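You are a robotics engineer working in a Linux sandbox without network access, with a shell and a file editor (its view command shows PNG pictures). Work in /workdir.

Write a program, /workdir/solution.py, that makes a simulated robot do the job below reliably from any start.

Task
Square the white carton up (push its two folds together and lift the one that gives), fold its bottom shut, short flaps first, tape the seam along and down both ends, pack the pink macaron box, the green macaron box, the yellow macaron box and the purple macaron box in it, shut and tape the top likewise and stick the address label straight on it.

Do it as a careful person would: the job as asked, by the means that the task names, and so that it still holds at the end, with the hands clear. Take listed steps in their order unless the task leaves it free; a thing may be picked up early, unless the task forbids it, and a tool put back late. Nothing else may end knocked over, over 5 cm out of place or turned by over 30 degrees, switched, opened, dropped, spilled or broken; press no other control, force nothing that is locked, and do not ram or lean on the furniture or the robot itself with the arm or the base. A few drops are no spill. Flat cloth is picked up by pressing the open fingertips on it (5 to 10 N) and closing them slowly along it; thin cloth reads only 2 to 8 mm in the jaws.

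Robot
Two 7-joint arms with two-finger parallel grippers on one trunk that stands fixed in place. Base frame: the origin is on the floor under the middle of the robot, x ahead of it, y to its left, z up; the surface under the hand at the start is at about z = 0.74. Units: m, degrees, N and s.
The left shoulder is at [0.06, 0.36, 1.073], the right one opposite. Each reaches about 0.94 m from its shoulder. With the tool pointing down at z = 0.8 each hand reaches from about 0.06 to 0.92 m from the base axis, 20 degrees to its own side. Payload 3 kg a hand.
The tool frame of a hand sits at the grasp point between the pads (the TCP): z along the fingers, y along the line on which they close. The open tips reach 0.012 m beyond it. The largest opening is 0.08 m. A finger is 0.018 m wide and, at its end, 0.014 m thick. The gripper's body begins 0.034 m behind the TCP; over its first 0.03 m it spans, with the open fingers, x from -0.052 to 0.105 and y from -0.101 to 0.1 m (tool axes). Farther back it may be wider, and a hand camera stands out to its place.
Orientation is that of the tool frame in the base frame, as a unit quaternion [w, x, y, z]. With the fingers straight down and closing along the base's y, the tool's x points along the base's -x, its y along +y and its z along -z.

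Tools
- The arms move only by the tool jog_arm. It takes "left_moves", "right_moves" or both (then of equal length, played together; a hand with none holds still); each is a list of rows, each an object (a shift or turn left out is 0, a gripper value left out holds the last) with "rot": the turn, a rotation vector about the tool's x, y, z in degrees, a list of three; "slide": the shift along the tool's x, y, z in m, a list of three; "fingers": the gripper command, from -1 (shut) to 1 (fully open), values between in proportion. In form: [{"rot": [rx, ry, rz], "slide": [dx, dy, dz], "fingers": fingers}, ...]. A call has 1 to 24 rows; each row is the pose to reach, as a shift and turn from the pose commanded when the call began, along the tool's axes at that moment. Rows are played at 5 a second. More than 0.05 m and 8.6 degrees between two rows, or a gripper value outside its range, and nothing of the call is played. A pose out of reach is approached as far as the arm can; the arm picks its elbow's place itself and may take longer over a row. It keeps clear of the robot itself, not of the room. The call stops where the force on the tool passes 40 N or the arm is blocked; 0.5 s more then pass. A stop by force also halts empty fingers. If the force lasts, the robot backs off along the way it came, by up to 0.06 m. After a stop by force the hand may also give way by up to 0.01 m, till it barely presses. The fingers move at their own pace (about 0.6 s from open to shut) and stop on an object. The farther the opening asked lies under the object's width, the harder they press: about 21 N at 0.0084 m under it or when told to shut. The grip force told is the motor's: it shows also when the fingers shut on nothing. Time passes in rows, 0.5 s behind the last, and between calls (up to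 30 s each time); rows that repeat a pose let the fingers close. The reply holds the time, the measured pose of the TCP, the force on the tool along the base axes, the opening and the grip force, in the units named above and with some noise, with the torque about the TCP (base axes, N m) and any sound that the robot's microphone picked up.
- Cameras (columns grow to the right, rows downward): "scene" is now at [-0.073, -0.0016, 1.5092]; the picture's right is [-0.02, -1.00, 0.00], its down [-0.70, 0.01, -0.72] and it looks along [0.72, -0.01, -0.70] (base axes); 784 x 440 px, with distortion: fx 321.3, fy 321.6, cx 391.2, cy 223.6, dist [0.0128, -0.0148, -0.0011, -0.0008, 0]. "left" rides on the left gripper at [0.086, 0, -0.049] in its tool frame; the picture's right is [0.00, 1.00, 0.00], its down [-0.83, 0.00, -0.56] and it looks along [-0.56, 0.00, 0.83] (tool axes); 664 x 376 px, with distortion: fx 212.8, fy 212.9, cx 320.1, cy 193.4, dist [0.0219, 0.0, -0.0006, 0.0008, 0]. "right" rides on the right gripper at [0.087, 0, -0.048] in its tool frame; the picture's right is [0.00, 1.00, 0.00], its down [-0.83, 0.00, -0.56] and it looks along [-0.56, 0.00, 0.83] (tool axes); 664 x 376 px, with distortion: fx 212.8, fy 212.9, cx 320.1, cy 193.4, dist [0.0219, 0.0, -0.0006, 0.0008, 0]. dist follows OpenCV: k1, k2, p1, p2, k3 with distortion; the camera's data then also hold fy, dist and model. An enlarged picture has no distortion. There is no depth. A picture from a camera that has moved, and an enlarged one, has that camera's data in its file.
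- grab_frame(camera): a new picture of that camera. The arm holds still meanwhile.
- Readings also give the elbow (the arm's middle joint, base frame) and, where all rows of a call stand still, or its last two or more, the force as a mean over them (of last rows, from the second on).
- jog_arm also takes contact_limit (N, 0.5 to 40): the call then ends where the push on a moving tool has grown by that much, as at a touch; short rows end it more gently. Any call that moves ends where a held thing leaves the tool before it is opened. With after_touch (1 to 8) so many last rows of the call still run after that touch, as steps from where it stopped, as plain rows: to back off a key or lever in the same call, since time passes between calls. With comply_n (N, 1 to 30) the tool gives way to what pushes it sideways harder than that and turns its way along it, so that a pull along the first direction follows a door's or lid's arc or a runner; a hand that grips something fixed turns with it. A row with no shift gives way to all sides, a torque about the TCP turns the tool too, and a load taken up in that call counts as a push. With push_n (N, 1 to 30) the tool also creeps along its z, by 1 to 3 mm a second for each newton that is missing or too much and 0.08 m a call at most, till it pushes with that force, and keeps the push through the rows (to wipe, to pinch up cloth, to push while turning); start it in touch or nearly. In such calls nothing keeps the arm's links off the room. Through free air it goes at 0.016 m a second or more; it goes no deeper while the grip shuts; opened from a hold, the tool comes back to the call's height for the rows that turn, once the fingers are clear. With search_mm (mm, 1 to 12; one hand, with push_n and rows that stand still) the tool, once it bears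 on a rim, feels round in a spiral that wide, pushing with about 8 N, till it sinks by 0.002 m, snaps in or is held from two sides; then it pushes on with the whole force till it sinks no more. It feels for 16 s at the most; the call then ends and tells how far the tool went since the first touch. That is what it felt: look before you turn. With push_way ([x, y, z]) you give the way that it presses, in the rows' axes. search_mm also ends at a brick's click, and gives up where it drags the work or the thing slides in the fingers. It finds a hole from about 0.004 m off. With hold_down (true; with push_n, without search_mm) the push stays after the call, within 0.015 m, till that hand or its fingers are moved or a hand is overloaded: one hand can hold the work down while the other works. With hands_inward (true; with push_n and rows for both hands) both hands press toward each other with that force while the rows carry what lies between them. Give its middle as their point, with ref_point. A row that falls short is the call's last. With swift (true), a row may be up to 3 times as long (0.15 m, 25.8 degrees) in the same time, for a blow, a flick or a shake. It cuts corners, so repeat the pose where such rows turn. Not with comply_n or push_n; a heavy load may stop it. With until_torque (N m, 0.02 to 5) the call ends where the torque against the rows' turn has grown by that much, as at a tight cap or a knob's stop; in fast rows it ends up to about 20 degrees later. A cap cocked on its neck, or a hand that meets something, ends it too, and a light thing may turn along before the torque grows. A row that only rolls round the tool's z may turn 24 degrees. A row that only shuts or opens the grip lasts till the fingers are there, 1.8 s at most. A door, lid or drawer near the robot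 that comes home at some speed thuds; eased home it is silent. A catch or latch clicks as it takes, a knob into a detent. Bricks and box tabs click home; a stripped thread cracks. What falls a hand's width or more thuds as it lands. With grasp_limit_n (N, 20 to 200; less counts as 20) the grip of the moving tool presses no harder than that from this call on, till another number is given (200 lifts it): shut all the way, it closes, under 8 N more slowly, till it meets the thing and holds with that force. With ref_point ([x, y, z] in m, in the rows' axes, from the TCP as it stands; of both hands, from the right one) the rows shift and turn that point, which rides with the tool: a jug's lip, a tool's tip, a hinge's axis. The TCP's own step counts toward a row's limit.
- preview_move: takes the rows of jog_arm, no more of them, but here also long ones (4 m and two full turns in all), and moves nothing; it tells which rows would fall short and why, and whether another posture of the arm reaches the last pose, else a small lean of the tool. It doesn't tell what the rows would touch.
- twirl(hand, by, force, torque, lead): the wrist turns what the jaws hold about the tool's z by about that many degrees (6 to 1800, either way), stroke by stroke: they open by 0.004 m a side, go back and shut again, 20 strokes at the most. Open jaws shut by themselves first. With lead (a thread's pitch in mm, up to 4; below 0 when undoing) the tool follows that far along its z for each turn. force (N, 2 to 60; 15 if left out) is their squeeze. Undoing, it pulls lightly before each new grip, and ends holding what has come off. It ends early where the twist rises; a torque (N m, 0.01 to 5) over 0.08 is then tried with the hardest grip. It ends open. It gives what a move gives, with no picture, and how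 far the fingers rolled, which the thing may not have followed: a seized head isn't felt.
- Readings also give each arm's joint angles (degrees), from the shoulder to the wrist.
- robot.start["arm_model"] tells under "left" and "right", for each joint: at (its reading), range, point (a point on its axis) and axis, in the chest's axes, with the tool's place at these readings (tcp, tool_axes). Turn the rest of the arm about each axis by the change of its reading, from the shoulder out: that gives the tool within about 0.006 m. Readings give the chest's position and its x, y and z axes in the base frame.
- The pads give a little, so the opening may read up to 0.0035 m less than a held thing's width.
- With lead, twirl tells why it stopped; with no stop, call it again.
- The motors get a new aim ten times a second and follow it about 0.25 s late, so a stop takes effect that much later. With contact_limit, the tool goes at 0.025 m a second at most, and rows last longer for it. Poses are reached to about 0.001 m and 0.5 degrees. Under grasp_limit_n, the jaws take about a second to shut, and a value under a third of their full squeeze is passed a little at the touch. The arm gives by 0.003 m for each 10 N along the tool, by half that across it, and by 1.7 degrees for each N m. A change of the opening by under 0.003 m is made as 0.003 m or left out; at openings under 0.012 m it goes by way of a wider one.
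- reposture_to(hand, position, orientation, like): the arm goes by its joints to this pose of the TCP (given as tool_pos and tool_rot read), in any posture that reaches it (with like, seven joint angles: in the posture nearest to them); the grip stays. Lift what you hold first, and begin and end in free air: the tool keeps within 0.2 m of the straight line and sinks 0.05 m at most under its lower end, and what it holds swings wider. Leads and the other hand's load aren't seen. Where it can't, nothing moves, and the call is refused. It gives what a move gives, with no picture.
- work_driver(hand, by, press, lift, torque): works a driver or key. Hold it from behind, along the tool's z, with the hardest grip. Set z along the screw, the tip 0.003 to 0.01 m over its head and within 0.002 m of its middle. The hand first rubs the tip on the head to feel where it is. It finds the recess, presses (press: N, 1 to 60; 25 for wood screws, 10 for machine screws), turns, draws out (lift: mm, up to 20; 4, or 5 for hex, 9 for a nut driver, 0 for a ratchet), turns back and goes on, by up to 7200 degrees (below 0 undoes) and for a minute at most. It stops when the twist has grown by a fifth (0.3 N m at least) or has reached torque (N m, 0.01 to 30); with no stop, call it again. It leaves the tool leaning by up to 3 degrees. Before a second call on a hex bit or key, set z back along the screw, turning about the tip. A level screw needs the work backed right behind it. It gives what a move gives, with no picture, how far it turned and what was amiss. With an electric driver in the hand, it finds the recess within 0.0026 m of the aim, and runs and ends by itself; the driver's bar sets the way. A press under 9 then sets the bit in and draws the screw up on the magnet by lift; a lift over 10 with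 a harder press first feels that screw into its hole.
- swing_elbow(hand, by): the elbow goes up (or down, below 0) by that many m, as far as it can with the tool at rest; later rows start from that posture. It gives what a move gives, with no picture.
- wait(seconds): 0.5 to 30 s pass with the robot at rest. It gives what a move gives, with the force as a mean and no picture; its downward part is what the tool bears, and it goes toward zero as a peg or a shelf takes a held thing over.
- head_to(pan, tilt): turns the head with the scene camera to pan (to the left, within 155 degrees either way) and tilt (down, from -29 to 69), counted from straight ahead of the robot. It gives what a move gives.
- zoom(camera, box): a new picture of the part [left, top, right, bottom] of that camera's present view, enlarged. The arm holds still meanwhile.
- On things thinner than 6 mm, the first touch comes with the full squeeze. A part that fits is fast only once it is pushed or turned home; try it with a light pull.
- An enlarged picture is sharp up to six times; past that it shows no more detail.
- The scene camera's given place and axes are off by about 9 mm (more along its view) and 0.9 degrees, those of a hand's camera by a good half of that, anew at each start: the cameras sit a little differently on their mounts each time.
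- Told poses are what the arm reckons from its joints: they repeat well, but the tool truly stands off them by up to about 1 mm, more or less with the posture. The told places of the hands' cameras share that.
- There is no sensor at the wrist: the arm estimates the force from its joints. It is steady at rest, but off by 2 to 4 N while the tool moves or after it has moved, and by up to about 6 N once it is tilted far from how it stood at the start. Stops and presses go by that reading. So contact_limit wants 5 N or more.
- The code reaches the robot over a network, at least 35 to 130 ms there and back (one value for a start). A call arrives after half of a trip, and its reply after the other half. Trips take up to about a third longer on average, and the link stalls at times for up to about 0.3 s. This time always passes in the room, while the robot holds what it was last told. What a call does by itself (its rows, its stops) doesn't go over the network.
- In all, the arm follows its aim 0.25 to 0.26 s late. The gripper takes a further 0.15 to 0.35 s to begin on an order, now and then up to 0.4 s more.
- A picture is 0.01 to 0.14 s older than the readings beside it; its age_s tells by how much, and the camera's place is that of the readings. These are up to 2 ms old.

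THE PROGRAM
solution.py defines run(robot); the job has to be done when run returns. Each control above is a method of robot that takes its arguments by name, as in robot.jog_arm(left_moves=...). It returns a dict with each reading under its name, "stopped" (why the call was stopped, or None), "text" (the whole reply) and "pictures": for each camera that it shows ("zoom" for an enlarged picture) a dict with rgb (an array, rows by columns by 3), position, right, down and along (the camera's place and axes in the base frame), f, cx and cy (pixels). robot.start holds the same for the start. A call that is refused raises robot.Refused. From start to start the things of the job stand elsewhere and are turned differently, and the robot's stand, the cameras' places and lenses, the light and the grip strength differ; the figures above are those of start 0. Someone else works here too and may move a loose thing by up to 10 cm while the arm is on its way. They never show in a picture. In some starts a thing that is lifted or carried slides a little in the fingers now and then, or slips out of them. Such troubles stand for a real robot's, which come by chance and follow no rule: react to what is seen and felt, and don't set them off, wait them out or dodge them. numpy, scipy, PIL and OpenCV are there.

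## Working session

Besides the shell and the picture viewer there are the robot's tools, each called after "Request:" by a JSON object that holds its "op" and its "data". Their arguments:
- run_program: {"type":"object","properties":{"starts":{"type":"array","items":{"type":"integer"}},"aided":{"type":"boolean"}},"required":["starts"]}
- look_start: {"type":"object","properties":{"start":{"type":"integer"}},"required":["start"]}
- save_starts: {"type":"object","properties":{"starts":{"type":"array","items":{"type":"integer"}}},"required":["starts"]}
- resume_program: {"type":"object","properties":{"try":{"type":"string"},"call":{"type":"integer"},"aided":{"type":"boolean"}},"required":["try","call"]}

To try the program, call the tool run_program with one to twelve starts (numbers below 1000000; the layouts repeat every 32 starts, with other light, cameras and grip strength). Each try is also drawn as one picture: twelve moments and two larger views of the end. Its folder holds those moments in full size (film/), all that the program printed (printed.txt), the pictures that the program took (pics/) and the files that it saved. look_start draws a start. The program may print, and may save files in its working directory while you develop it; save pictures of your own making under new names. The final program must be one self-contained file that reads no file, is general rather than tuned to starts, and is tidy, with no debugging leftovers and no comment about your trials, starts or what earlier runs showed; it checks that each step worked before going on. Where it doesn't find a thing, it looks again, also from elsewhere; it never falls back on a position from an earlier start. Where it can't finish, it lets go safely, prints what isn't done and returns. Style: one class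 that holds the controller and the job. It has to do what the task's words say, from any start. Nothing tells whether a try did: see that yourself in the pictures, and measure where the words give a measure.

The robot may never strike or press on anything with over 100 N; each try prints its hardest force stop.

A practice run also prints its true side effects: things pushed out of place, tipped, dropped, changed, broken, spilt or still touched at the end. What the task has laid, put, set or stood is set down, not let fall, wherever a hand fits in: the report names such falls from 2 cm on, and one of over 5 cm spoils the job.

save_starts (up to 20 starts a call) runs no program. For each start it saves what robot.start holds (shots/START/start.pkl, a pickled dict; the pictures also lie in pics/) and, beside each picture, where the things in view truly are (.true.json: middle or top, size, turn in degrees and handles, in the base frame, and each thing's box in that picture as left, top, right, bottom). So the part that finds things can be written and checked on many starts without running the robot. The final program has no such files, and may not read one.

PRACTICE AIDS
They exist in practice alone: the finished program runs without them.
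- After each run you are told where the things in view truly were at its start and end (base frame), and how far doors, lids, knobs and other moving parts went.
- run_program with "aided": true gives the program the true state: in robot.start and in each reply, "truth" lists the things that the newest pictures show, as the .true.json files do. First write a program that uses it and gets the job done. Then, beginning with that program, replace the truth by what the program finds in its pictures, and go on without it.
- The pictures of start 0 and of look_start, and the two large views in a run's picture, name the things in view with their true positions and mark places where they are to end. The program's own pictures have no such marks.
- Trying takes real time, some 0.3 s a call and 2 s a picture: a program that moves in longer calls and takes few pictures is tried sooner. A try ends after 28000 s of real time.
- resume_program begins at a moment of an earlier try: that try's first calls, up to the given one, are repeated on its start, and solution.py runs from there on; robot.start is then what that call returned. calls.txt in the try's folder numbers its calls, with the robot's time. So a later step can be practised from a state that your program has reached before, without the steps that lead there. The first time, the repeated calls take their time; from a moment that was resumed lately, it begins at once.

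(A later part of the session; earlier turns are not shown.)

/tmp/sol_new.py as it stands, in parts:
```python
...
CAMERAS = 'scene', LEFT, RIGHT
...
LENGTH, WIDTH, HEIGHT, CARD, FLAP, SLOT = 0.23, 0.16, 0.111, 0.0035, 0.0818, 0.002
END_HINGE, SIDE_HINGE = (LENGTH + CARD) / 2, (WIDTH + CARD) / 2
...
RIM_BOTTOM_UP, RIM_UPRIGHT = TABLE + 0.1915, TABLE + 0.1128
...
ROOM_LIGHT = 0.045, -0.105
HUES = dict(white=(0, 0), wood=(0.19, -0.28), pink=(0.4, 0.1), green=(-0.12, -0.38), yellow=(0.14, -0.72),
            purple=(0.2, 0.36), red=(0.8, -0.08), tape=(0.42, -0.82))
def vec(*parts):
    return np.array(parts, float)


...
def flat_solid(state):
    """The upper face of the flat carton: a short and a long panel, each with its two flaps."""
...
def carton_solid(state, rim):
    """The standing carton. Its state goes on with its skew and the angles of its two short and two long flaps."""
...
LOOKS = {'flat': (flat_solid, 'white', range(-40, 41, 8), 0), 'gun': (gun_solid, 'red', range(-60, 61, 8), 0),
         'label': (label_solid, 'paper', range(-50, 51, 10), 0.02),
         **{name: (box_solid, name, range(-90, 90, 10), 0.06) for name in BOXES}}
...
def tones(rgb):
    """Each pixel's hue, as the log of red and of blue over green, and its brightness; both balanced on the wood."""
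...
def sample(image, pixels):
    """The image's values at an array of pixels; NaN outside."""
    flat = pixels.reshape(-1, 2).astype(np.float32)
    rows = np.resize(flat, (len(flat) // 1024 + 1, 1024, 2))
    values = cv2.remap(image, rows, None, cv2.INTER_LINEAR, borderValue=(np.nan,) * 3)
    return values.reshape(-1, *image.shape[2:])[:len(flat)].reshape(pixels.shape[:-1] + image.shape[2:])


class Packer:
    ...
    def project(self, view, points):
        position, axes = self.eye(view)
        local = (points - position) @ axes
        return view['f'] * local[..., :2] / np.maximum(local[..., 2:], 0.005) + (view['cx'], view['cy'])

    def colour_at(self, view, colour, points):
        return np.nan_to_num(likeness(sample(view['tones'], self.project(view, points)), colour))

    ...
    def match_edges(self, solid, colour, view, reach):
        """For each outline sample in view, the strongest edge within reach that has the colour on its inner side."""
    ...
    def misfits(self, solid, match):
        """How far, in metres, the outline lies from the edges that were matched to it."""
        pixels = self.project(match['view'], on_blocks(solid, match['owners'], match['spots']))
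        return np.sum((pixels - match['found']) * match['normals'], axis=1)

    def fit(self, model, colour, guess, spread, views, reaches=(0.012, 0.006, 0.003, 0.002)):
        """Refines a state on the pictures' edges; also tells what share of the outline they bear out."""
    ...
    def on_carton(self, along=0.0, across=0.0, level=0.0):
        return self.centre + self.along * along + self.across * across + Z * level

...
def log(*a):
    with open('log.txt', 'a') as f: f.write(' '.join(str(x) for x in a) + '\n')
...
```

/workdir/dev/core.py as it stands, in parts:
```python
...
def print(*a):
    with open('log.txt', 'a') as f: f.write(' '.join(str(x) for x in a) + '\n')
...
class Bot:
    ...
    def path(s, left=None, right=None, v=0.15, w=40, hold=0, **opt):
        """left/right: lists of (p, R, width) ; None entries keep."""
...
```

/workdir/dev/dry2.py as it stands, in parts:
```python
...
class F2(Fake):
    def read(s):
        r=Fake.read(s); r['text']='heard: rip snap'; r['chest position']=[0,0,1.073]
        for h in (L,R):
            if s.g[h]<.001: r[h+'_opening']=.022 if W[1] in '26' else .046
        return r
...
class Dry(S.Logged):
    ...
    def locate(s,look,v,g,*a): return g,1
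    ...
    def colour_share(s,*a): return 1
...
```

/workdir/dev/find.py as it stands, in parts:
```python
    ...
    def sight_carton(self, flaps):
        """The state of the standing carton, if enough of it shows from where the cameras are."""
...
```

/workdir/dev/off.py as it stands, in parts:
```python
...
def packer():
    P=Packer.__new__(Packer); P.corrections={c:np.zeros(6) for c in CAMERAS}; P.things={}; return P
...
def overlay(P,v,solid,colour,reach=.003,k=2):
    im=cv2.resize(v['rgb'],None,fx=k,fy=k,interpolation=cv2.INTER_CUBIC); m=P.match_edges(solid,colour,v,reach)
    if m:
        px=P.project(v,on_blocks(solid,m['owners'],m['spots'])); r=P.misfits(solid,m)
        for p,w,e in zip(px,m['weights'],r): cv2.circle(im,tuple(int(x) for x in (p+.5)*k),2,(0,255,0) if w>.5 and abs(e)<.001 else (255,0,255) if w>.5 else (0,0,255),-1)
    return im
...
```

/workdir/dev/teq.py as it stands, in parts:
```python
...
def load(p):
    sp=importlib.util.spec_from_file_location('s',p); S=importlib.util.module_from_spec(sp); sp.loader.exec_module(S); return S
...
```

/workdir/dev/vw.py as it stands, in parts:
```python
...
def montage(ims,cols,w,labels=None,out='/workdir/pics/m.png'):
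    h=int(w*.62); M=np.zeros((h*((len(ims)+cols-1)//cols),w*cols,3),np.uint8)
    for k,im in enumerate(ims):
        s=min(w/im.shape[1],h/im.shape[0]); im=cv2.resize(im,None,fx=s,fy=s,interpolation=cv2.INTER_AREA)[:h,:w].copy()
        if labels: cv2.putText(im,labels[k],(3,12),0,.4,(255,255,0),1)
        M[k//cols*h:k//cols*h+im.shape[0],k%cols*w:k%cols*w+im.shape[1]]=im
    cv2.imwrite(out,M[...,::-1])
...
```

```bash
cd /workdir/runs; ls 048_start225 048_start225/film; ls 048_start225/pics | tail -8; tail -22 048_start225/calls.txt | tr '\n' ';'; echo; tail -100 048_start252/calls.txt | tr '\n' ';'
```

```text
048_start225:
calls.txt
film
film.png
pics
printed.txt
solution.py

048_start225/film:
00_0s.png
01_17s.png
02_42s.png
03_61s.png
04_79s.png
05_102s.png
06_113s.png
07_134s.png
08_167s.png
09_200s.png
10_227s.png
11_271s.png
152_zoom.json
152_zoom.png
153_zoom.json
153_zoom.png
154_zoom.json
154_zoom.png
156_zoom.json
156_zoom.png
113 220.7 s jog_arm;114 222.1 s jog_arm;115 223.5 s jog_arm;116 223.6 s zoom;117 226.8 s jog_arm;118 230.2 s jog_arm;119 234.4 s jog_arm;120 237.6 s jog_arm;121 241.6 s reposture_to;122 241.7 s zoom;123 241.8 s zoom;124 241.9 s zoom;125 244.7 s zoom;126 245.9 s zoom;127 246.1 s zoom;128 248.6 s jog_arm;129 248.7 s zoom;130 251.3 s jog_arm;131 262.6 s jog_arm;132 264.4 s jog_arm;133 267.4 s jog_arm;134 270.6 s jog_arm;
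117 231.1 s jog_arm;118 231.2 s zoom;119 235.0 s jog_arm;120 235.1 s zoom;121 236.0 s jog_arm;122 236.8 s jog_arm;123 237.6 s jog_arm;124 238.4 s jog_arm;125 239.2 s jog_arm;126 240.0 s jog_arm;127 240.8 s jog_arm;128 241.7 s jog_arm;129 242.6 s jog_arm;130 243.4 s jog_arm;131 244.2 s jog_arm;132 247.0 s jog_arm;133 252.4 s jog_arm;134 254.2 s jog_arm;135 254.3 s zoom;136 255.4 s jog_arm;137 256.4 s jog_arm;138 257.1 s jog_arm;139 257.9 s jog_arm;140 258.7 s jog_arm;141 259.5 s jog_arm;142 260.3 s jog_arm;143 261.1 s jog_arm;144 264.1 s jog_arm;145 266.5 s jog_arm;146 270.9 s jog_arm;147 272.3 s jog_arm;148 274.6 s jog_arm;149 277.0 s jog_arm;150 279.4 s jog_arm;151 284.8 s jog_arm;152 288.3 s jog_arm;153 288.3 s zoom;154 289.3 s jog_arm;155 290.1 s jog_arm;156 290.9 s jog_arm;157 291.7 s jog_arm;158 292.5 s jog_arm;159 293.2 s jog_arm;160 294.0 s jog_arm;161 294.8 s jog_arm;162 295.6 s jog_arm;163 296.4 s jog_arm;164 297.2 s jog_arm;165 299.8 s jog_arm;166 303.2 s jog_arm;167 304.7 s jog_arm;168 305.9 s jog_arm;169 306.8 s jog_arm;170 309.2 s jog_arm;171 311.8 s jog_arm;172 317.2 s jog_arm;173 321.0 s jog_arm;174 325.7 s jog_arm;175 326.9 s reposture_to;176 328.1 s reposture_to;177 328.2 s zoom;178 328.4 s zoom;179 328.5 s zoom;180 331.6 s zoom;181 336.0 s jog_arm;182 337.8 s jog_arm;183 341.6 s jog_arm;184 341.7 s zoom;185 348.0 s jog_arm;186 350.2 s jog_arm;187 350.3 s zoom;188 355.9 s jog_arm;189 358.9 s jog_arm;190 364.2 s jog_arm;191 367.2 s jog_arm;192 371.7 s jog_arm;193 374.3 s jog_arm;194 375.9 s jog_arm;195 379.3 s jog_arm;196 380.7 s reposture_to;197 380.7 s zoom;198 386.9 s jog_arm;199 386.9 s zoom;200 388.4 s jog_arm;201 389.8 s jog_arm;202 391.2 s jog_arm;203 391.3 s zoom;204 394.6 s jog_arm;205 396.9 s jog_arm;206 397.9 s jog_arm;207 399.1 s jog_arm;208 402.7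 s jog_arm;209 408.1 s jog_arm;210 408.2 s zoom;211 410.1 s jog_arm;212 412.2 s jog_arm;213 413.8 s jog_arm;214 415.4 s jog_arm;215 419.7 s jog_arm;216 421.2 s reposture_to;
```

View /workdir/runs/048_start225/film.png

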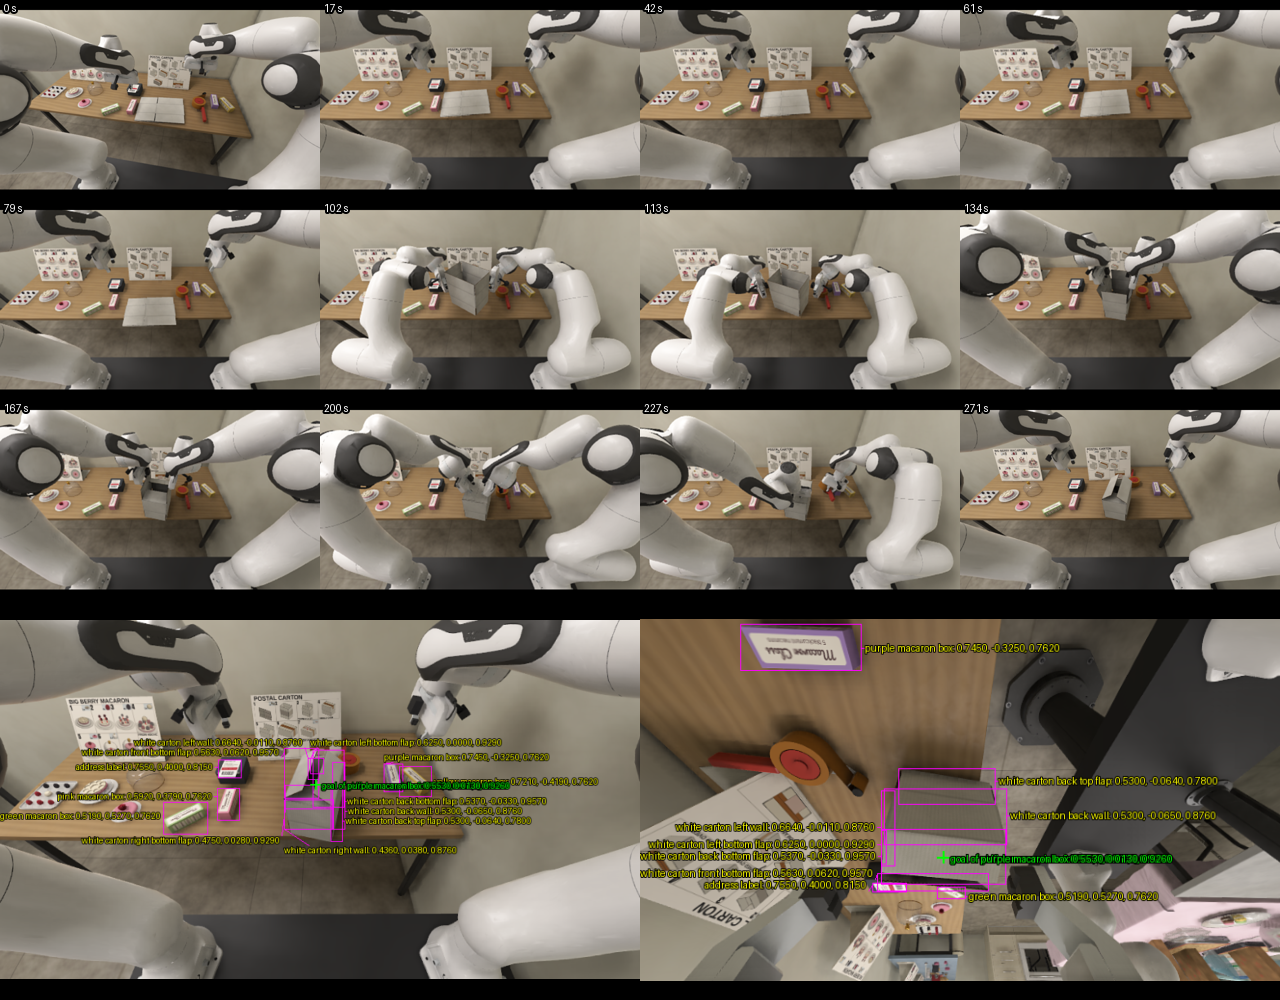

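View /workdir/runs/048_start252/film.png

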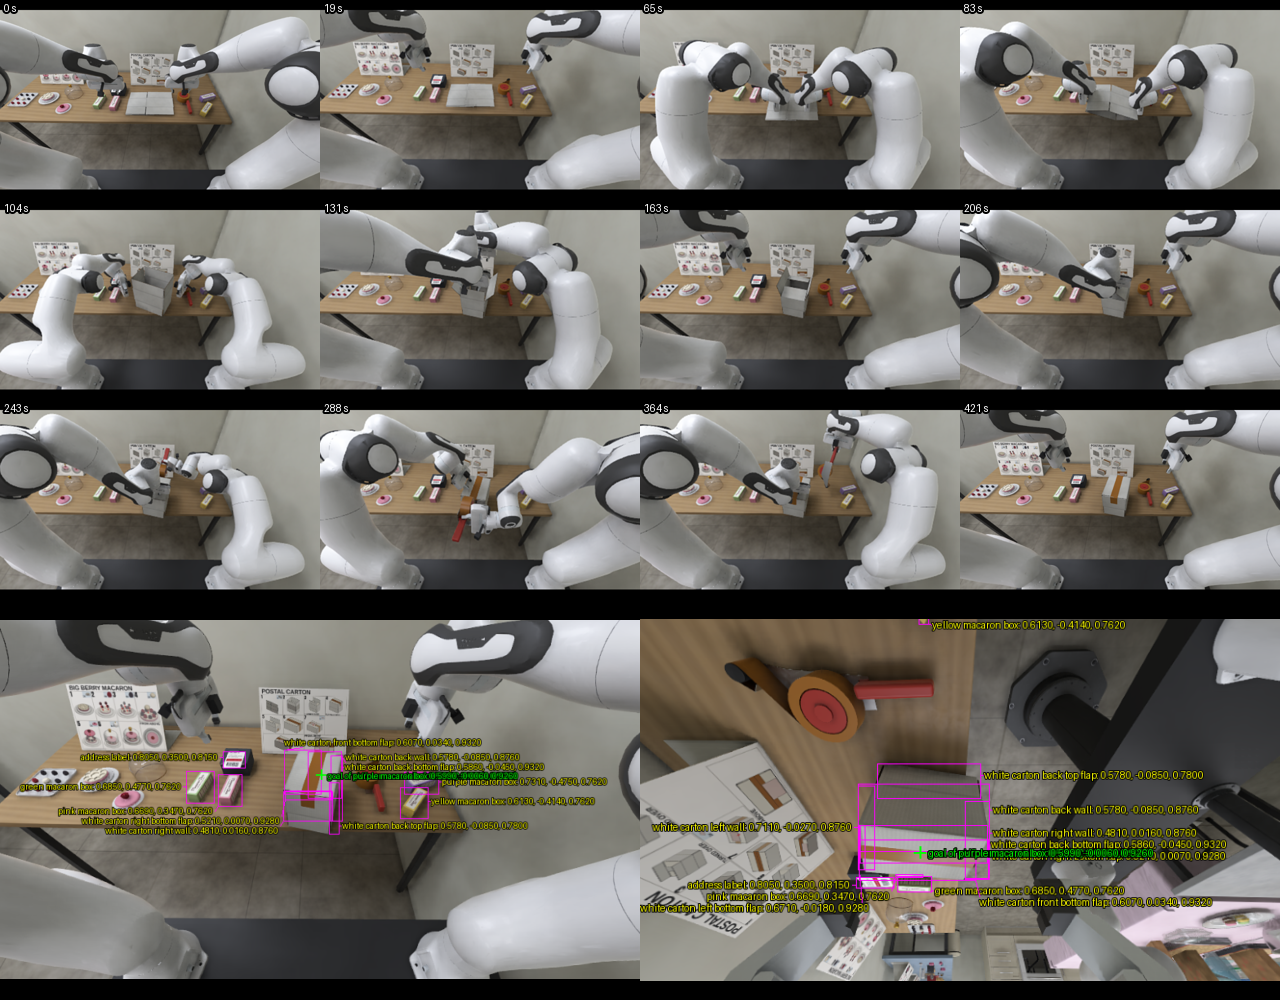

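```bash
cd /workdir/runs; ls 048_start252/pics | grep png | tail -14 | tr '\n' ' '; cat 048_start252/pics/$(ls 048_start252/pics | grep json | tail -1) | head -c 700; echo; ls 048_start255/pics | grep png | tr '\n' ' '; sed -n 1,17p ../dev/vw.py; sed -n 100,116p 048_start252/calls.txt | tr '\n' ';'
```

```text
143_zoom.png 145_zoom.png 161_zoom.png 182_zoom.png 208_zoom.png 209_zoom.png 210_zoom.png 211_zoom.png 216_zoom.png 219_zoom.png 230_zoom.png 233_zoom.png 237_zoom.png 245_zoom.png {"position": [0.6088, -0.2704, 0.9312], "right": [-0.0347, 0.9994, -0.0063], "down": [0.9372, 0.0347, 0.3471], "along": [0.3471, 0.0061, -0.9378], "f": 216.8, "cx": 322.3, "cy": 193.2, "age_s": 0.025}
000_left.png 000_right.png 000_scene.png 003_scene.png 004_zoom.png 005_zoom.png 006_zoom.png 007_zoom.png 009_zoom.png 010_zoom.png 013_zoom.png 014_zoom.png 016_zoom.png 017_zoom.png 020_zoom.png 021_zoom.png 022_zoom.png 023_zoom.png 026_zoom.png 027_zoom.png 029_zoom.png 030_zoom.png 033_zoom.png 034_zoom.png 036_zoom.png 037_zoom.png 039_zoom.png 040_zoom.png 042_zoom.png 043_zoom.png 046_zoom.png 047_zoom.png 049_zoom.png 050_zoom.png #!/usr/bin/env python3
"""vw.py cols width glob... -> pics/m.png montage of views"""
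import sys,glob,pickle,cv2,numpy as np,os
def load(f):
    d=pickle.load(open(f,'rb')); d['rgb']=cv2.imdecode(d['rgb'],1); d['file']=f; return d
def montage(ims,cols,w,labels=None,out='/workdir/pics/m.png'):
    h=int(w*.62); M=np.zeros((h*((len(ims)+cols-1)//cols),w*cols,3),np.uint8)
    for k,im in enumerate(ims):
        s=min(w/im.shape[1],h/im.shape[0]); im=cv2.resize(im,None,fx=s,fy=s,interpolation=cv2.INTER_AREA)[:h,:w].copy()
        if labels: cv2.putText(im,labels[k],(3,12),0,.4,(255,255,0),1)
        M[k//cols*h:k//cols*h+im.shape[0],k%cols*w:k%cols*w+im.shape[1]]=im
    cv2.imwrite(out,M[...,::-1])
if __name__=='__main__':
    fs=[f for g in sys.argv[3:] for f in sorted(glob.glob('/workdir/runs/'+g.replace(':','/views/')+'*.pkl'))]
    V=[load(f) for f in fs]
    montage([v['rgb'] for v in V],int(sys.argv[1]),int(sys.argv[2]),[v['file'].split('/')[-3][4:]+' '+os.path.basename(v['file'])[:-4]+' '+v['tag'] for v in V])
    print([(os.path.basename(v['file'])[:-4],v['rgb'].shape[:2]) for v in V][:12])
100 197.4 s jog_arm;101 199.3 s reposture_to;102 199.4 s zoom;103 199.5 s zoom;104 199.6 s zoom;105 205.7 s jog_arm;106 207.4 s jog_arm;107 211.6 s jog_arm;108 211.7 s zoom;109 212.9 s jog_arm;110 214.3 s jog_arm;111 215.7 s jog_arm;112 215.8 s zoom;113 218.9 s jog_arm;114 222.3 s jog_arm;115 227.3 s jog_arm;116 228.4 s reposture_to;
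```

```bash
cd /workdir/dev; cat > pv.py <<'E'
#!/usr/bin/env python3
"""pv.py cols width RUN:n,n,... -> montage of the raw pics of a run"""
import sys,glob,cv2,vw,os
ims=[];labs=[]
for a in sys.argv[3:]:
    r,ns=a.split(':')
    for n in ns.split(','):
        for f in sorted(glob.glob(f'/workdir/runs/{r}/pics/{n.zfill(3)}*.png')): ims.append(cv2.imread(f)[...,::-1]); labs.append(r[4:]+' '+os.path.basename(f))
vw.montage(ims,int(sys.argv[1]),int(sys.argv[2]),labs)
E
chmod +x pv.py; ./pv.py 3 440 048_start252:208,209,210,233,237,245 048_start255:4,5,6,7,9,10
```

```text
(no output)
```

View /workdir/pics/m.png

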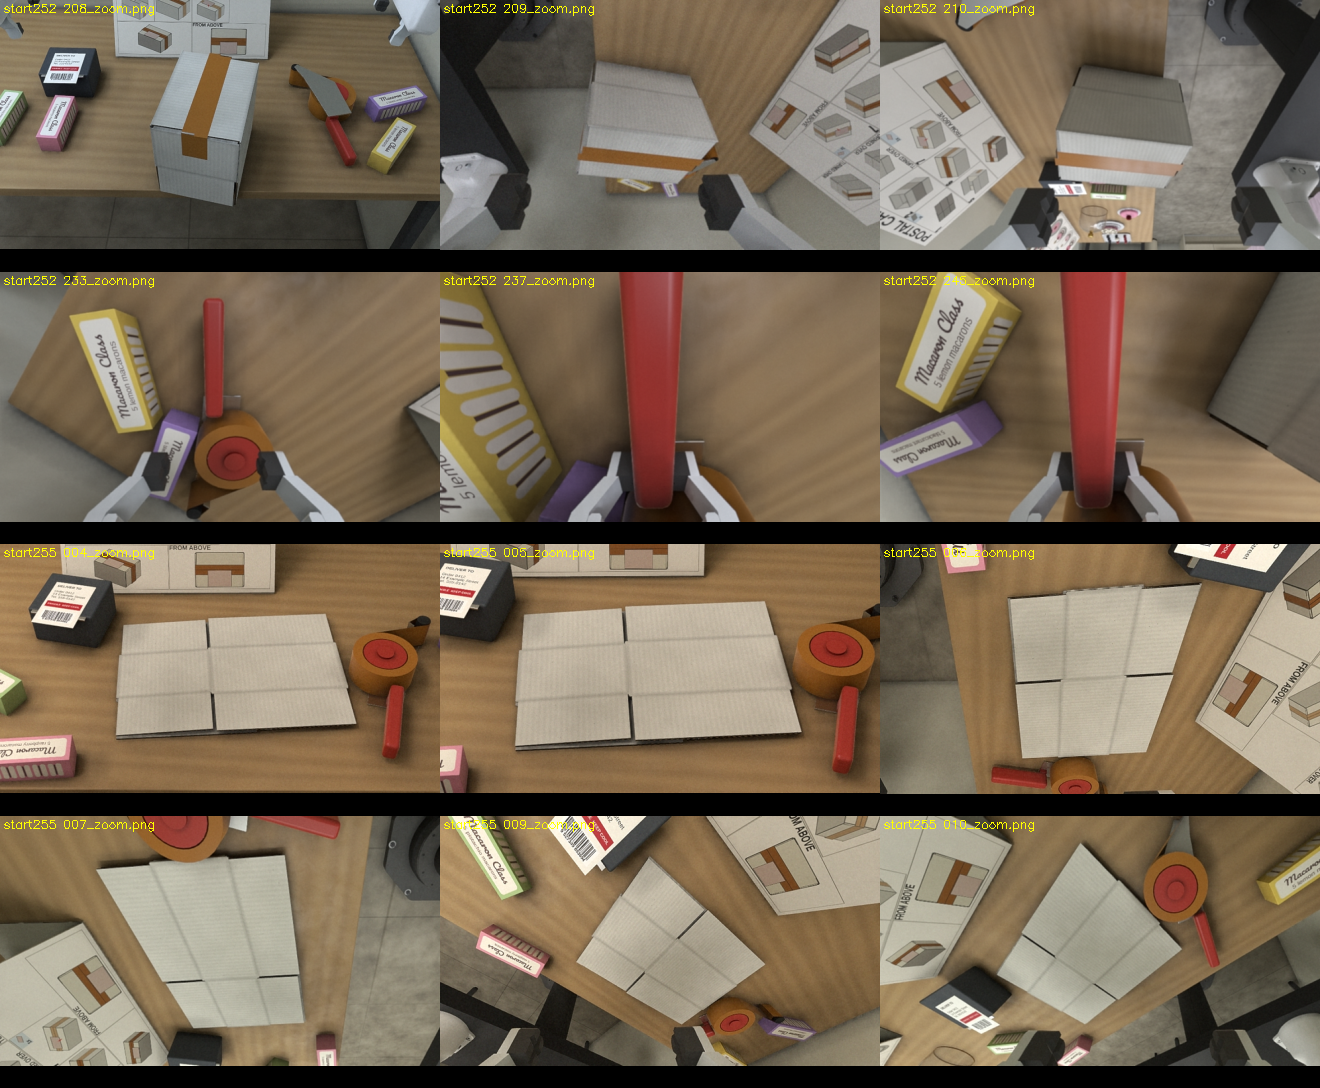

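```bash
cd /workdir/dev; cat >> off.py <<'E'
import json
def raw(run,n,camera):
    f=glob.glob(f'/workdir/runs/{run}/pics/{n:03d}_zoom.png')[0]; j=json.load(open(f[:-3]+'json')); rgb=cv2.imread(f)[...,::-1].copy()
    return dict({k:np.array(x) if isinstance(x,list) else x for k,x in j.items()},rgb=rgb,camera=camera,tones=tones(rgb))
def raw_calib(run,ns=(5,6,7,9,10,13,14,16,17),first=4):
    P=packer(); P.fallen={}; v=raw(run,first,'scene'); st,sh=P.locate(LOOKS['flat'],[v],vec(.65,0,0),(.12,.12)); print('first',st,sh)
    V=[raw(run,n,c) for n,c in zip(ns,['scene']+['left','right']*4)]
    def model(state): P.corrections=dict(zip(CAMERAS,state[3:].reshape(3,6))); return flat_solid(state)
    spread=np.concatenate([(0.05,0.05,10),np.repeat([0.007,0.7,0.004,0.4,0.004,0.4],3)])
    st,sh=P.fit(model,'white',vec(*st[:3],*np.zeros(18)),spread,V,(0.025,0.015,0.008,0.004,0.002,0.002)); print('calib',st[:3],sh,(st[3:].reshape(3,6)*([1000]*3+[1]*3)).round(1).tolist())
    return P,V,st
E
cat > t44.py <<'E'
exec(open('off.py').read())
P,V,st=raw_calib('048_start255')
for v in V:
    sm=cv2.GaussianBlur(v['rgb'].astype(np.float32),(0,0),.6)+6; hue=np.log(sm[...,::2]/sm[...,1:2])-np.float32(ROOM_LIGHT)
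    wood=np.linalg.norm(hue-HUES['wood'],axis=2)<.12
    c=vec(*st[:2],.752); px=P.project(v,np.array([c+vec(.03,.05,0),c+vec(-.17,0,-.012)])).astype(int)
    g=lambda im,p: np.median(im[max(0,p[1]-4):p[1]+4,max(0,p[0]-4):p[0]+4].reshape(-1,im.shape[2]),axis=0)
    m=P.match_edges(flat_solid(st),'white',v,.002); 
    print(v['camera'],'woodshare %.2f'%wood.mean(),np.median(hue[wood],axis=0),'white raw',g(hue,px[0]),'wood raw',g(hue,px[1]),'white tone',g(v['tones'],px[0]),'w %.2f'%np.mean(m['weights']*(abs(P.misfits(flat_solid(st),m))<.0015)))
vw.montage([overlay(P,v,flat_solid(st),'white') for v in V],3,440)
E
python3 t44.py
```

```text
first [ 0.64 -0.02  3.33] 0.4607937
calib [ 0.65 -0.02  4.26] 0.3186042 [[0.4, -8.9, -35.9, -0.3, 0.4, -0.7], [3.7, 0.3, -7.2, 0.5, -0.1, 0.3], [4.6, 0.8, 3.9, -0.3, 0.4, -0.1]]
scene woodshare 0.47 [ 0.2  -0.29] white raw [0.02 0.  ] wood raw [ 0.2  -0.26] white tone [0.   0.01 1.61] w 0.81
left woodshare 0.33 [ 0.19 -0.29] white raw [ 0.   -0.01] wood raw [ 0.2  -0.31] white tone [0.   0.   1.61] w 0.28
right woodshare 0.25 [ 0.14 -0.25] white raw [-0.04  0.01] wood raw [ 0.13 -0.22] white tone [ 0.02 -0.02  1.55] w 0.21
left woodshare 0.39 [ 0.18 -0.28] white raw [ 0.   -0.02] wood raw [ 0.21 -0.31] white tone [ 0.01 -0.02  1.51] w 0.25
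right woodshare 0.32 [ 0.14 -0.24] white raw [-0.04  0.  ] wood raw [ 0.14 -0.23] white tone [ 0.02 -0.04  1.53] w 0.24
left woodshare 0.37 [ 0.18 -0.28] white raw [ 0.   -0.01] wood raw [ 0.2  -0.31] white tone [ 0.01 -0.01  1.68] w 0.24
right woodshare 0.39 [ 0.14 -0.25] white raw [-0.04  0.01] wood raw [ 0.15 -0.24] white tone [ 0.01 -0.01  1.71] w 0.26
left woodshare 0.32 [ 0.18 -0.27] white raw [ 0.01 -0.04] wood raw [ 0.2  -0.32] white tone [ 0.02 -0.05  1.23] w 0.33
right woodshare 0.27 [ 0.14 -0.25] white raw [-0.03 -0.02] wood raw [ 0.14 -0.23] white tone [ 0.02 -0.05  1.38] w 0.27
```

View /workdir/pics/m.png

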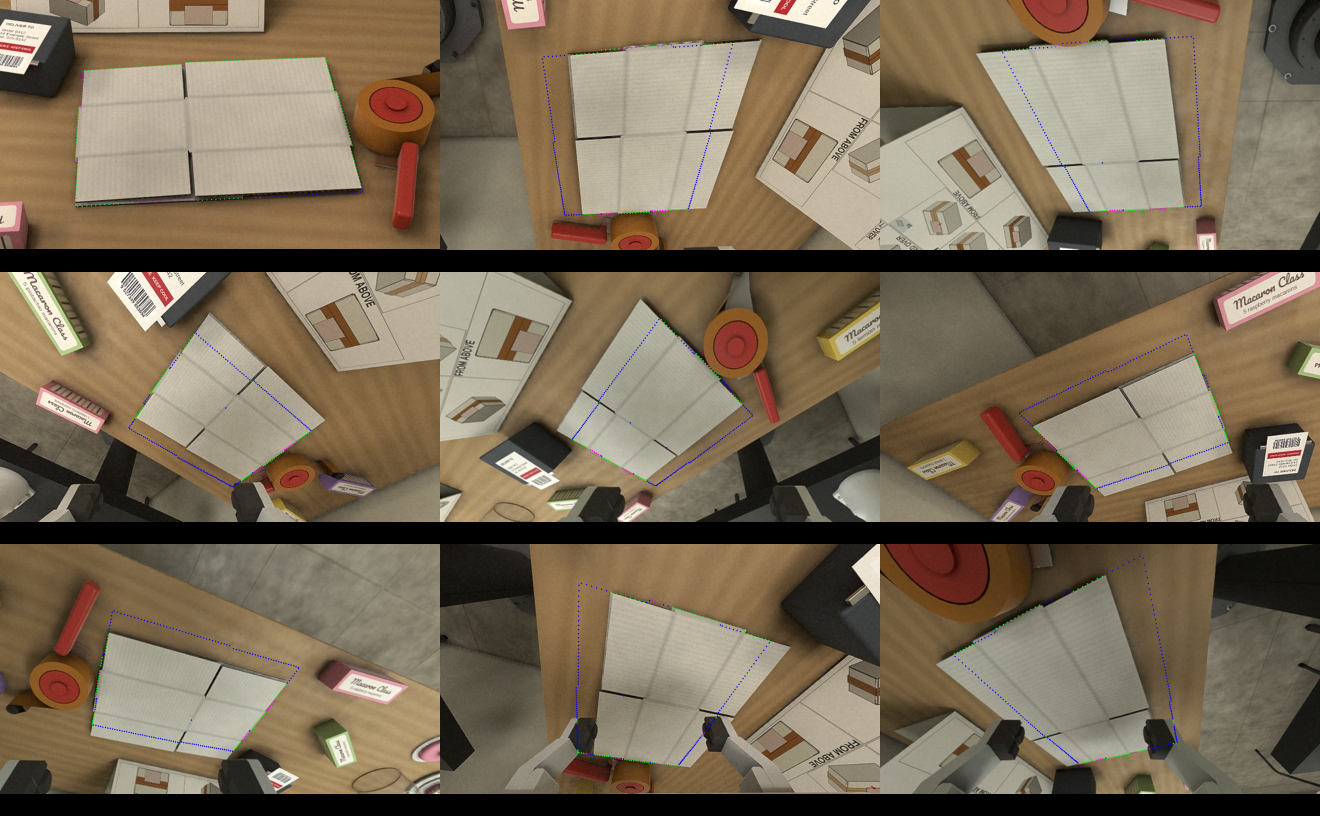

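```bash
cd /workdir/dev; cat > t45.py <<'E'
exec(open('off.py').read())
r='048_start252'; P,V,st=raw_calib(r)
V=[raw(r,n,c) for n,c in zip((208,209,210),CAMERAS)]
P.centre,P.yaw,P.rim=vec(.585,0,0),-12,RIM_BOTTOM_UP; P.views_of=lambda *a: V
s=P.sight_carton(vec(90,90,90,90)); print(s); P.centre,P.yaw=vec(*s[:2],0),s[2]
top = [P.on_carton(along, across, P.rim + CARD / 2) for along in np.linspace(-0.1, 0.1, 21) for across in (-0.01, 0.01)]
end = [P.on_carton(-END_HINGE - CARD / 2, across, P.rim - down) for down in (0.012, 0.02, 0.028) for across in (-0.01, 0.01)]
print(P.colour_share(V,'tape',top),P.colour_share(V,'tape',end))
ims=[]
for v in V:
    print(P.colour_at(v,'tape',np.array(top))[::5],P.colour_at(v,'tape',np.array(end)), sample(v['tones'],P.project(v,np.array(top)))[20])
    im=overlay(P,v,carton_solid(s,P.rim),'white')
    for p in P.project(v,np.array(top+end)): cv2.circle(im,tuple(int(x) for x in (p+.5)*2),2,(0,0,0),-1)
    ims.append(im)
vw.montage([ims[0][100:750,350:950]]+ims[1:],3,440)
E
python3 t45.py
```

```text
first [ 0.71  0.08 -1.23] 0.42763048
calib [ 0.7   0.05 -0.14] 0.9243142 [[9.0, -3.4, -2.4, -0.8, 1.0, -0.7], [1.2, 1.0, -2.9, -0.7, -0.2, 0.1], [0.0, -2.6, 0.8, 0.1, 0.2, 0.3]]
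[  0.59  -0.   -11.33  -1.7   90.    90.    86.91  84.6 ]
0.8574791 0.25328174
[0.12 0.2  0.09 0.17 0.28 0.17 0.2  0.17 0.15] [0.26 0.24 0.25 0.21 0.22 0.34] [ 0.32 -0.59  0.95]
[0.84 0.88 0.9  0.9  0.87 0.95 0.91 0.84 0.81] [0. 0. 0. 0. 0. 0.] [ 0.39 -0.64  0.89]
[0. 0. 0. 0. 0. 0. 0. 0. 0.] [0. 0. 0. 0. 0. 0.] [ 0.18 -0.09  2.22]
```

View /workdir/pics/m.png

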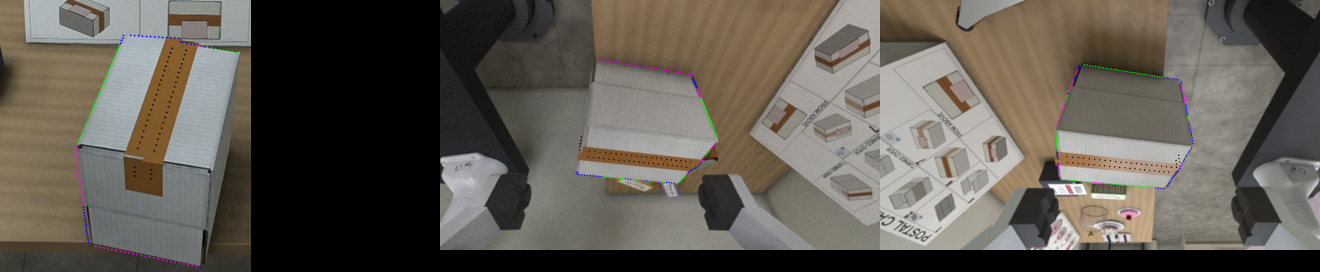

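```bash
cd /workdir/dev; grep -h "share tape" ../runs/04[1-7]*/log.txt | awk '{print $3}' | sort -n | head -20 | tr '\n' ' '; echo; grep -h -E "share (pink|green|yellow|purple)" ../runs/04[3-7]*/log.txt | awk '{print $3,$2}' | sort -n | head -24 | tr '\n' ';'; cat > t46.py <<'E'
exec(open('off.py').read())
import collections
D=collections.defaultdict(list)
for r in sorted(set(x.split('/')[-2] for x in glob.glob('/workdir/runs/04[1-7]*_start*/views'))):
    fs=sorted(glob.glob(f'/workdir/runs/{r}/views/*scene.pkl')); done=set()
    for f in fs:
        d=pickle.load(open(f,'rb'))
        if d['tag'] in done or d['tag'] not in ('scan','carton 90 90'): continue
        if d['tag']!='scan' or 'scan1' in done: done.add(d['tag'])
        if d['tag']=='scan': done.add('scan1')
        v=vw.load(f); v['tones']=tones(v['rgb']); P=packer(); P.corrections=v['corrections']
        T=v['tones'][::2,::2].reshape(-1,3)
        if v['tag']=='carton 90 90':
            P.centre,P.yaw,P.rim=v['guess']; pts=np.array([P.on_carton(a,0,P.rim) for a in np.linspace(-.08,.08,9)])
            D['tape'].append((r,*np.nanmedian(sample(v['tones'],P.project(v,pts)),axis=0)))
            pts=np.array([P.on_carton(a,-.055,P.rim) for a in np.linspace(-.08,.08,9)]); D['white'].append((r,*np.nanmedian(sample(v['tones'],P.project(v,pts)),axis=0)))
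        else:
            for c in ('pink','green','yellow','purple','red'):
                m=np.linalg.norm(T[:,:2]-HUES[c],axis=1)<.16
                if m.sum()>100: D[c].append((r,*np.median(T[m],axis=0)))
for c,L in D.items():
    A=np.array([l[1:] for l in L]); print(c,HUES[c],len(A),'min',A.min(0),'q10',np.quantile(A,.1,0),'med',np.median(A,0),'q90',np.quantile(A,.9,0),'max',A.max(0))
E
python3 t46.py
```

```text
0.000 0.000 0.000 0.000 0.000 0.000 0.891 0.921 0.921 0.932 0.933 0.938 0.940 0.942 0.946 0.948 0.949 0.952 0.952 0.953 
0.000 pink;0.000 pink;0.000 yellow;0.001 pink;0.001 yellow;0.002 purple;0.002 purple;0.002 purple;0.003 green;0.003 green;0.003 green;0.003 green;0.003 green;0.003 purple;0.003 purple;0.003 purple;0.003 purple;0.003 purple;0.003 purple;0.004 green;0.057 green;0.063 yellow;0.064 purple;0.065 purple;pink (0.4, 0.1) 48 min [0.33 0.06 0.76] q10 [0.35 0.11 1.2 ] med [0.38 0.12 1.23] q90 [0.38 0.13 1.32] max [0.38 0.18 1.46]
green (-0.12, -0.38) 48 min [-0.2  -0.4   0.64] q10 [-0.1  -0.38  0.7 ] med [-0.08 -0.36  0.79] q90 [-0.06 -0.33  0.93] max [-0.05 -0.29  1.04]
purple (0.2, 0.36) 50 min [0.18 0.26 0.77] q10 [0.19 0.34 0.98] med [0.2  0.36 1.08] q90 [0.21 0.38 1.2 ] max [0.27 0.41 1.45]
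yellow (0.14, -0.72) 48 min [ 0.14 -0.67  0.94] q10 [ 0.14 -0.66  1.03] med [ 0.15 -0.65  1.12] q90 [ 0.16 -0.63  1.19] max [ 0.17 -0.61  1.44]
red (0.8, -0.08) 48 min [ 0.83 -0.14  0.79] q10 [ 0.85 -0.13  0.79] med [ 0.88 -0.11  0.83] q90 [ 0.9  -0.1   0.86] max [ 0.91 -0.08  1.03]
tape (0.42, -0.82) 45 min [ 0.03 -0.75  0.75] q10 [ 0.39 -0.72  0.9 ] med [ 0.4  -0.7   0.94] q90 [ 0.41 -0.67  0.97] max [ 0.41 -0.05  1.02]
white (0, 0) 45 min [ 0.   -0.03  1.41] q10 [ 0.   -0.    1.67] med [0.01 0.   1.72] q90 [0.01 0.01 1.77] max [0.02 0.02 1.83]
```

```bash
cd /workdir/dev; cat > t47.py <<'E'
exec(open('off.py').read())
def hue_of(rgb):
    sm=cv2.GaussianBlur(rgb.astype(np.float32),(0,0),.6)+6; return np.log(sm[...,::2]/sm[...,1:2])-np.float32(ROOM_LIGHT)
def shift(hue,n):
    c=vec(*HUES['wood']); out=[]
    for i in range(n):
        m=np.linalg.norm(hue-c,axis=2)<.12; c=np.median(hue[m],axis=0) if m.any() else c; out.append((c,m.mean()))
    return out
for n in (4,208,209,210):
    v=raw('048_start252',n,'scene'); print(n,[(c.round(2).tolist(),round(m,2)) for c,m in shift(hue_of(v['rgb']),4)])
rows=[]
for r in sorted(glob.glob('/workdir/runs/04[1-8]_start*')):
    for cam,n in (('s',5),('l',9),('r',10)):
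        f=glob.glob(f'{r}/pics/{n:03d}_zoom.png')
        if not f: continue
        o=shift(hue_of(cv2.imread(f[0])[::2,::2,::-1]),5); rows.append((np.linalg.norm(o[-1][0]-HUES['wood']),r[-12:],cam,o[0][0].round(2).tolist(),round(o[0][1],2),o[-1][0].round(2).tolist(),round(o[-1][1],2)))
print(len(rows))
for x in sorted(rows)[::-1][:12]: print('%.3f'%x[0],*x[1:])
E
python3 t47.py
```

```text
4 [([0.10999999940395355, -0.20999999344348907], np.float64(0.02)), ([0.09000000357627869, -0.15000000596046448], np.float64(0.45)), ([0.09000000357627869, -0.15000000596046448], np.float64(0.46)), ([0.09000000357627869, -0.15000000596046448], np.float64(0.46))]
208 [([0.10999999940395355, -0.20999999344348907], np.float64(0.01)), ([0.07999999821186066, -0.15000000596046448], np.float64(0.42)), ([0.07999999821186066, -0.15000000596046448], np.float64(0.44)), ([0.07999999821186066, -0.15000000596046448], np.float64(0.44))]
209 [([0.14000000059604645, -0.1899999976158142], np.float64(0.14)), ([0.14000000059604645, -0.18000000715255737], np.float64(0.22)), ([0.14000000059604645, -0.18000000715255737], np.float64(0.22)), ([0.14000000059604645, -0.18000000715255737], np.float64(0.22))]
210 [([0.14000000059604645, -0.2199999988079071], np.float64(0.05)), ([0.11999999731779099, -0.15000000596046448], np.float64(0.22)), ([0.11999999731779099, -0.14000000059604645], np.float64(0.26)), ([0.11999999731779099, -0.14000000059604645], np.float64(0.26))]
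170
0.179 048_start252 s [0.15000000596046448, -0.23000000417232513] 0.0 [0.07999999821186066, -0.14000000059604645] 0.46
0.169 /041_start17 r [0.12999999523162842, -0.1899999976158142] 0.06 [0.10000000149011612, -0.14000000059604645] 0.45
0.166 048_start252 r [0.14000000059604645, -0.1899999976158142] 0.07 [0.11999999731779099, -0.12999999523162842] 0.4
0.165 048_start240 l [0.25, -0.20999999344348907] 0.02 [0.11999999731779099, -0.12999999523162842] 0.27
0.161 /041_start21 r [0.10999999940395355, -0.20999999344348907] 0.08 [0.09000000357627869, -0.1599999964237213] 0.33
0.160 048_start226 l [0.11999999731779099, -0.20999999344348907] 0.09 [0.10000000149011612, -0.15000000596046448] 0.29
0.153 048_start254 l [0.12999999523162842, -0.20999999344348907] 0.11 [0.10000000149011612, -0.15000000596046448] 0.31
0.152 /046_start53 l [0.09000000357627869, -0.2199999988079071] 0.02 [0.07000000029802322, -0.1899999976158142] 0.29
0.152 048_start226 r [0.11999999731779099, -0.20999999344348907] 0.1 [0.09000000357627869, -0.1599999964237213] 0.34
0.149 /041_start21 l [0.10000000149011612, -0.20999999344348907] 0.09 [0.09000000357627869, -0.17000000178813934] 0.29
0.140 /046_start42 r [0.12999999523162842, -0.23000000417232513] 0.13 [0.10000000149011612, -0.18000000715255737] 0.36
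0.136 /041_start16 l [0.14000000059604645, -0.18000000715255737] 0.06 [0.12999999523162842, -0.1599999964237213] 0.25
```

```bash
cd /workdir/dev; cat > t48.py <<'E'
exec(open('off.py').read())
def hue_of(rgb):
    sm=cv2.GaussianBlur(rgb.astype(np.float32),(0,0),.6)+6; return np.log(sm[...,::2]/sm[...,1:2])-np.float32(ROOM_LIGHT)
def cast(hue):
    step=.01; edges=np.arange(-.6,.6,step)
    H=cv2.GaussianBlur(np.histogram2d(*hue.reshape(-1,2).T,bins=[edges]*2)[0],(0,0),2)
    both=H*np.roll(H,np.round(-vec(*HUES['wood'])/step).astype(int),(0,1))
    return edges[list(np.unravel_index(both.argmax(),both.shape))]+step/2
np.set_printoptions(precision=2)
for r in ('041_start17','041_start21','046_start53','046_start42','045_start33','043_start26','047_start214','045_start80'):
    V=[vw.load(f) for f in sorted(glob.glob(f'/workdir/runs/{r}/views/*.pkl'))]
    for cam in CAMERAS:
        W=[v for v in V if v['camera']==cam]; C=np.array([cast(hue_of(v['rgb'][::2,::2])) for v in W]); m=np.median(C,0); d=np.linalg.norm(C-m,axis=1)
        st=cast(hue_of(cv2.imread(f'/workdir/runs/{r}/pics/000_{cam}.png')[...,::-1]))
        print(r,cam,len(W),'start',st,'first',C[0],'median',m,'dev q50 %.3f q90 %.3f'%(np.median(d),np.quantile(d,.9)))
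E
python3 t48.py
```

```text
041_start17 scene 14 start [-0.05  0.12] first [-0.04  0.09] median [-0.04  0.09] dev q50 0.014 q90 0.022
041_start17 left 10 start [-0.03  0.08] first [-0.03  0.08] median [-0.03  0.08] dev q50 0.005 q90 0.014
041_start17 right 10 start [-0.05  0.09] first [-0.07  0.11] median [-0.06  0.1 ] dev q50 0.011 q90 0.021
041_start21 scene 58 start [-0.01  0.07] first [-0.    0.04] median [0.01 0.03] dev q50 0.010 q90 0.017
041_start21 left 42 start [-0.08  0.08] first [-0.08  0.08] median [-0.08  0.08] dev q50 0.000 q90 0.010
041_start21 right 89 start [-0.08  0.08] first [-0.08  0.09] median [-0.07  0.07] dev q50 0.020 q90 0.063
046_start53 scene 32 start [-0.03  0.01] first [-0.02  0.02] median [-0.02  0.01] dev q50 0.005 q90 0.022
046_start53 left 28 start [-0.11  0.08] first [-0.1   0.08] median [-0.11  0.08] dev q50 0.010 q90 0.011
046_start53 right 45 start [0.02 0.01] first [0.01 0.02] median [0.02 0.01] dev q50 0.014 q90 0.056
046_start42 scene 33 start [-0.    0.01] first [-0.01  0.03] median [-0.    0.02] dev q50 0.000 q90 0.027
046_start42 left 28 start [-0.04  0.04] first [-0.04  0.04] median [-0.04  0.03] dev q50 0.000 q90 0.032
046_start42 right 48 start [-0.06  0.05] first [-0.07  0.07] median [-0.06  0.05] dev q50 0.022 q90 0.054
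045_start33 scene 33 start [-0.05  0.03] first [-0.05  0.05] median [-0.05  0.04] dev q50 0.010 q90 0.014
045_start33 left 28 start [ 0.04 -0.01] first [ 0.04 -0.  ] median [ 0.04 -0.01] dev q50 0.000 q90 0.022
045_start33 right 45 start [-0.05  0.03] first [-0.05  0.05] median [-0.05  0.03] dev q50 0.014 q90 0.036
043_start26 scene 40 start [-0.02  0.06] first [-0.    0.03] median [-0.    0.02] dev q50 0.005 q90 0.020
043_start26 left 34 start [-0.02  0.04] first [-0.02  0.04] median [-0.01  0.04] dev q50 0.010 q90 0.027
043_start26 right 55 start [-0.02  0.03] first [-0.03  0.04] median [-0.02  0.03] dev q50 0.014 q90 0.027
047_start214 scene 43 start [ 0.05 -0.03] first [ 0.05 -0.02] median [ 0.05 -0.03] dev q50 0.010 q90 0.022
047_start214 left 34 start [ 0.01 -0.02] first [ 0.01 -0.02] median [ 0.02 -0.02] dev q50 0.010 q90 0.014
047_start214 right 55 start [ 0.02 -0.  ] first [0.02 0.01] median [ 0.02 -0.  ] dev q50 0.010 q90 0.032
045_start80 scene 33 start [-0.04  0.07] first [-0.03  0.04] median [-0.03  0.04] dev q50 0.010 q90 0.021
045_start80 left 28 start [-0.03  0.03] first [-0.03  0.03] median [-0.03  0.03] dev q50 0.000 q90 0.022
045_start80 right 45 start [-0.05  0.06] first [-0.05  0.07] median [-0.05  0.06] dev q50 0.010 q90 0.045
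```

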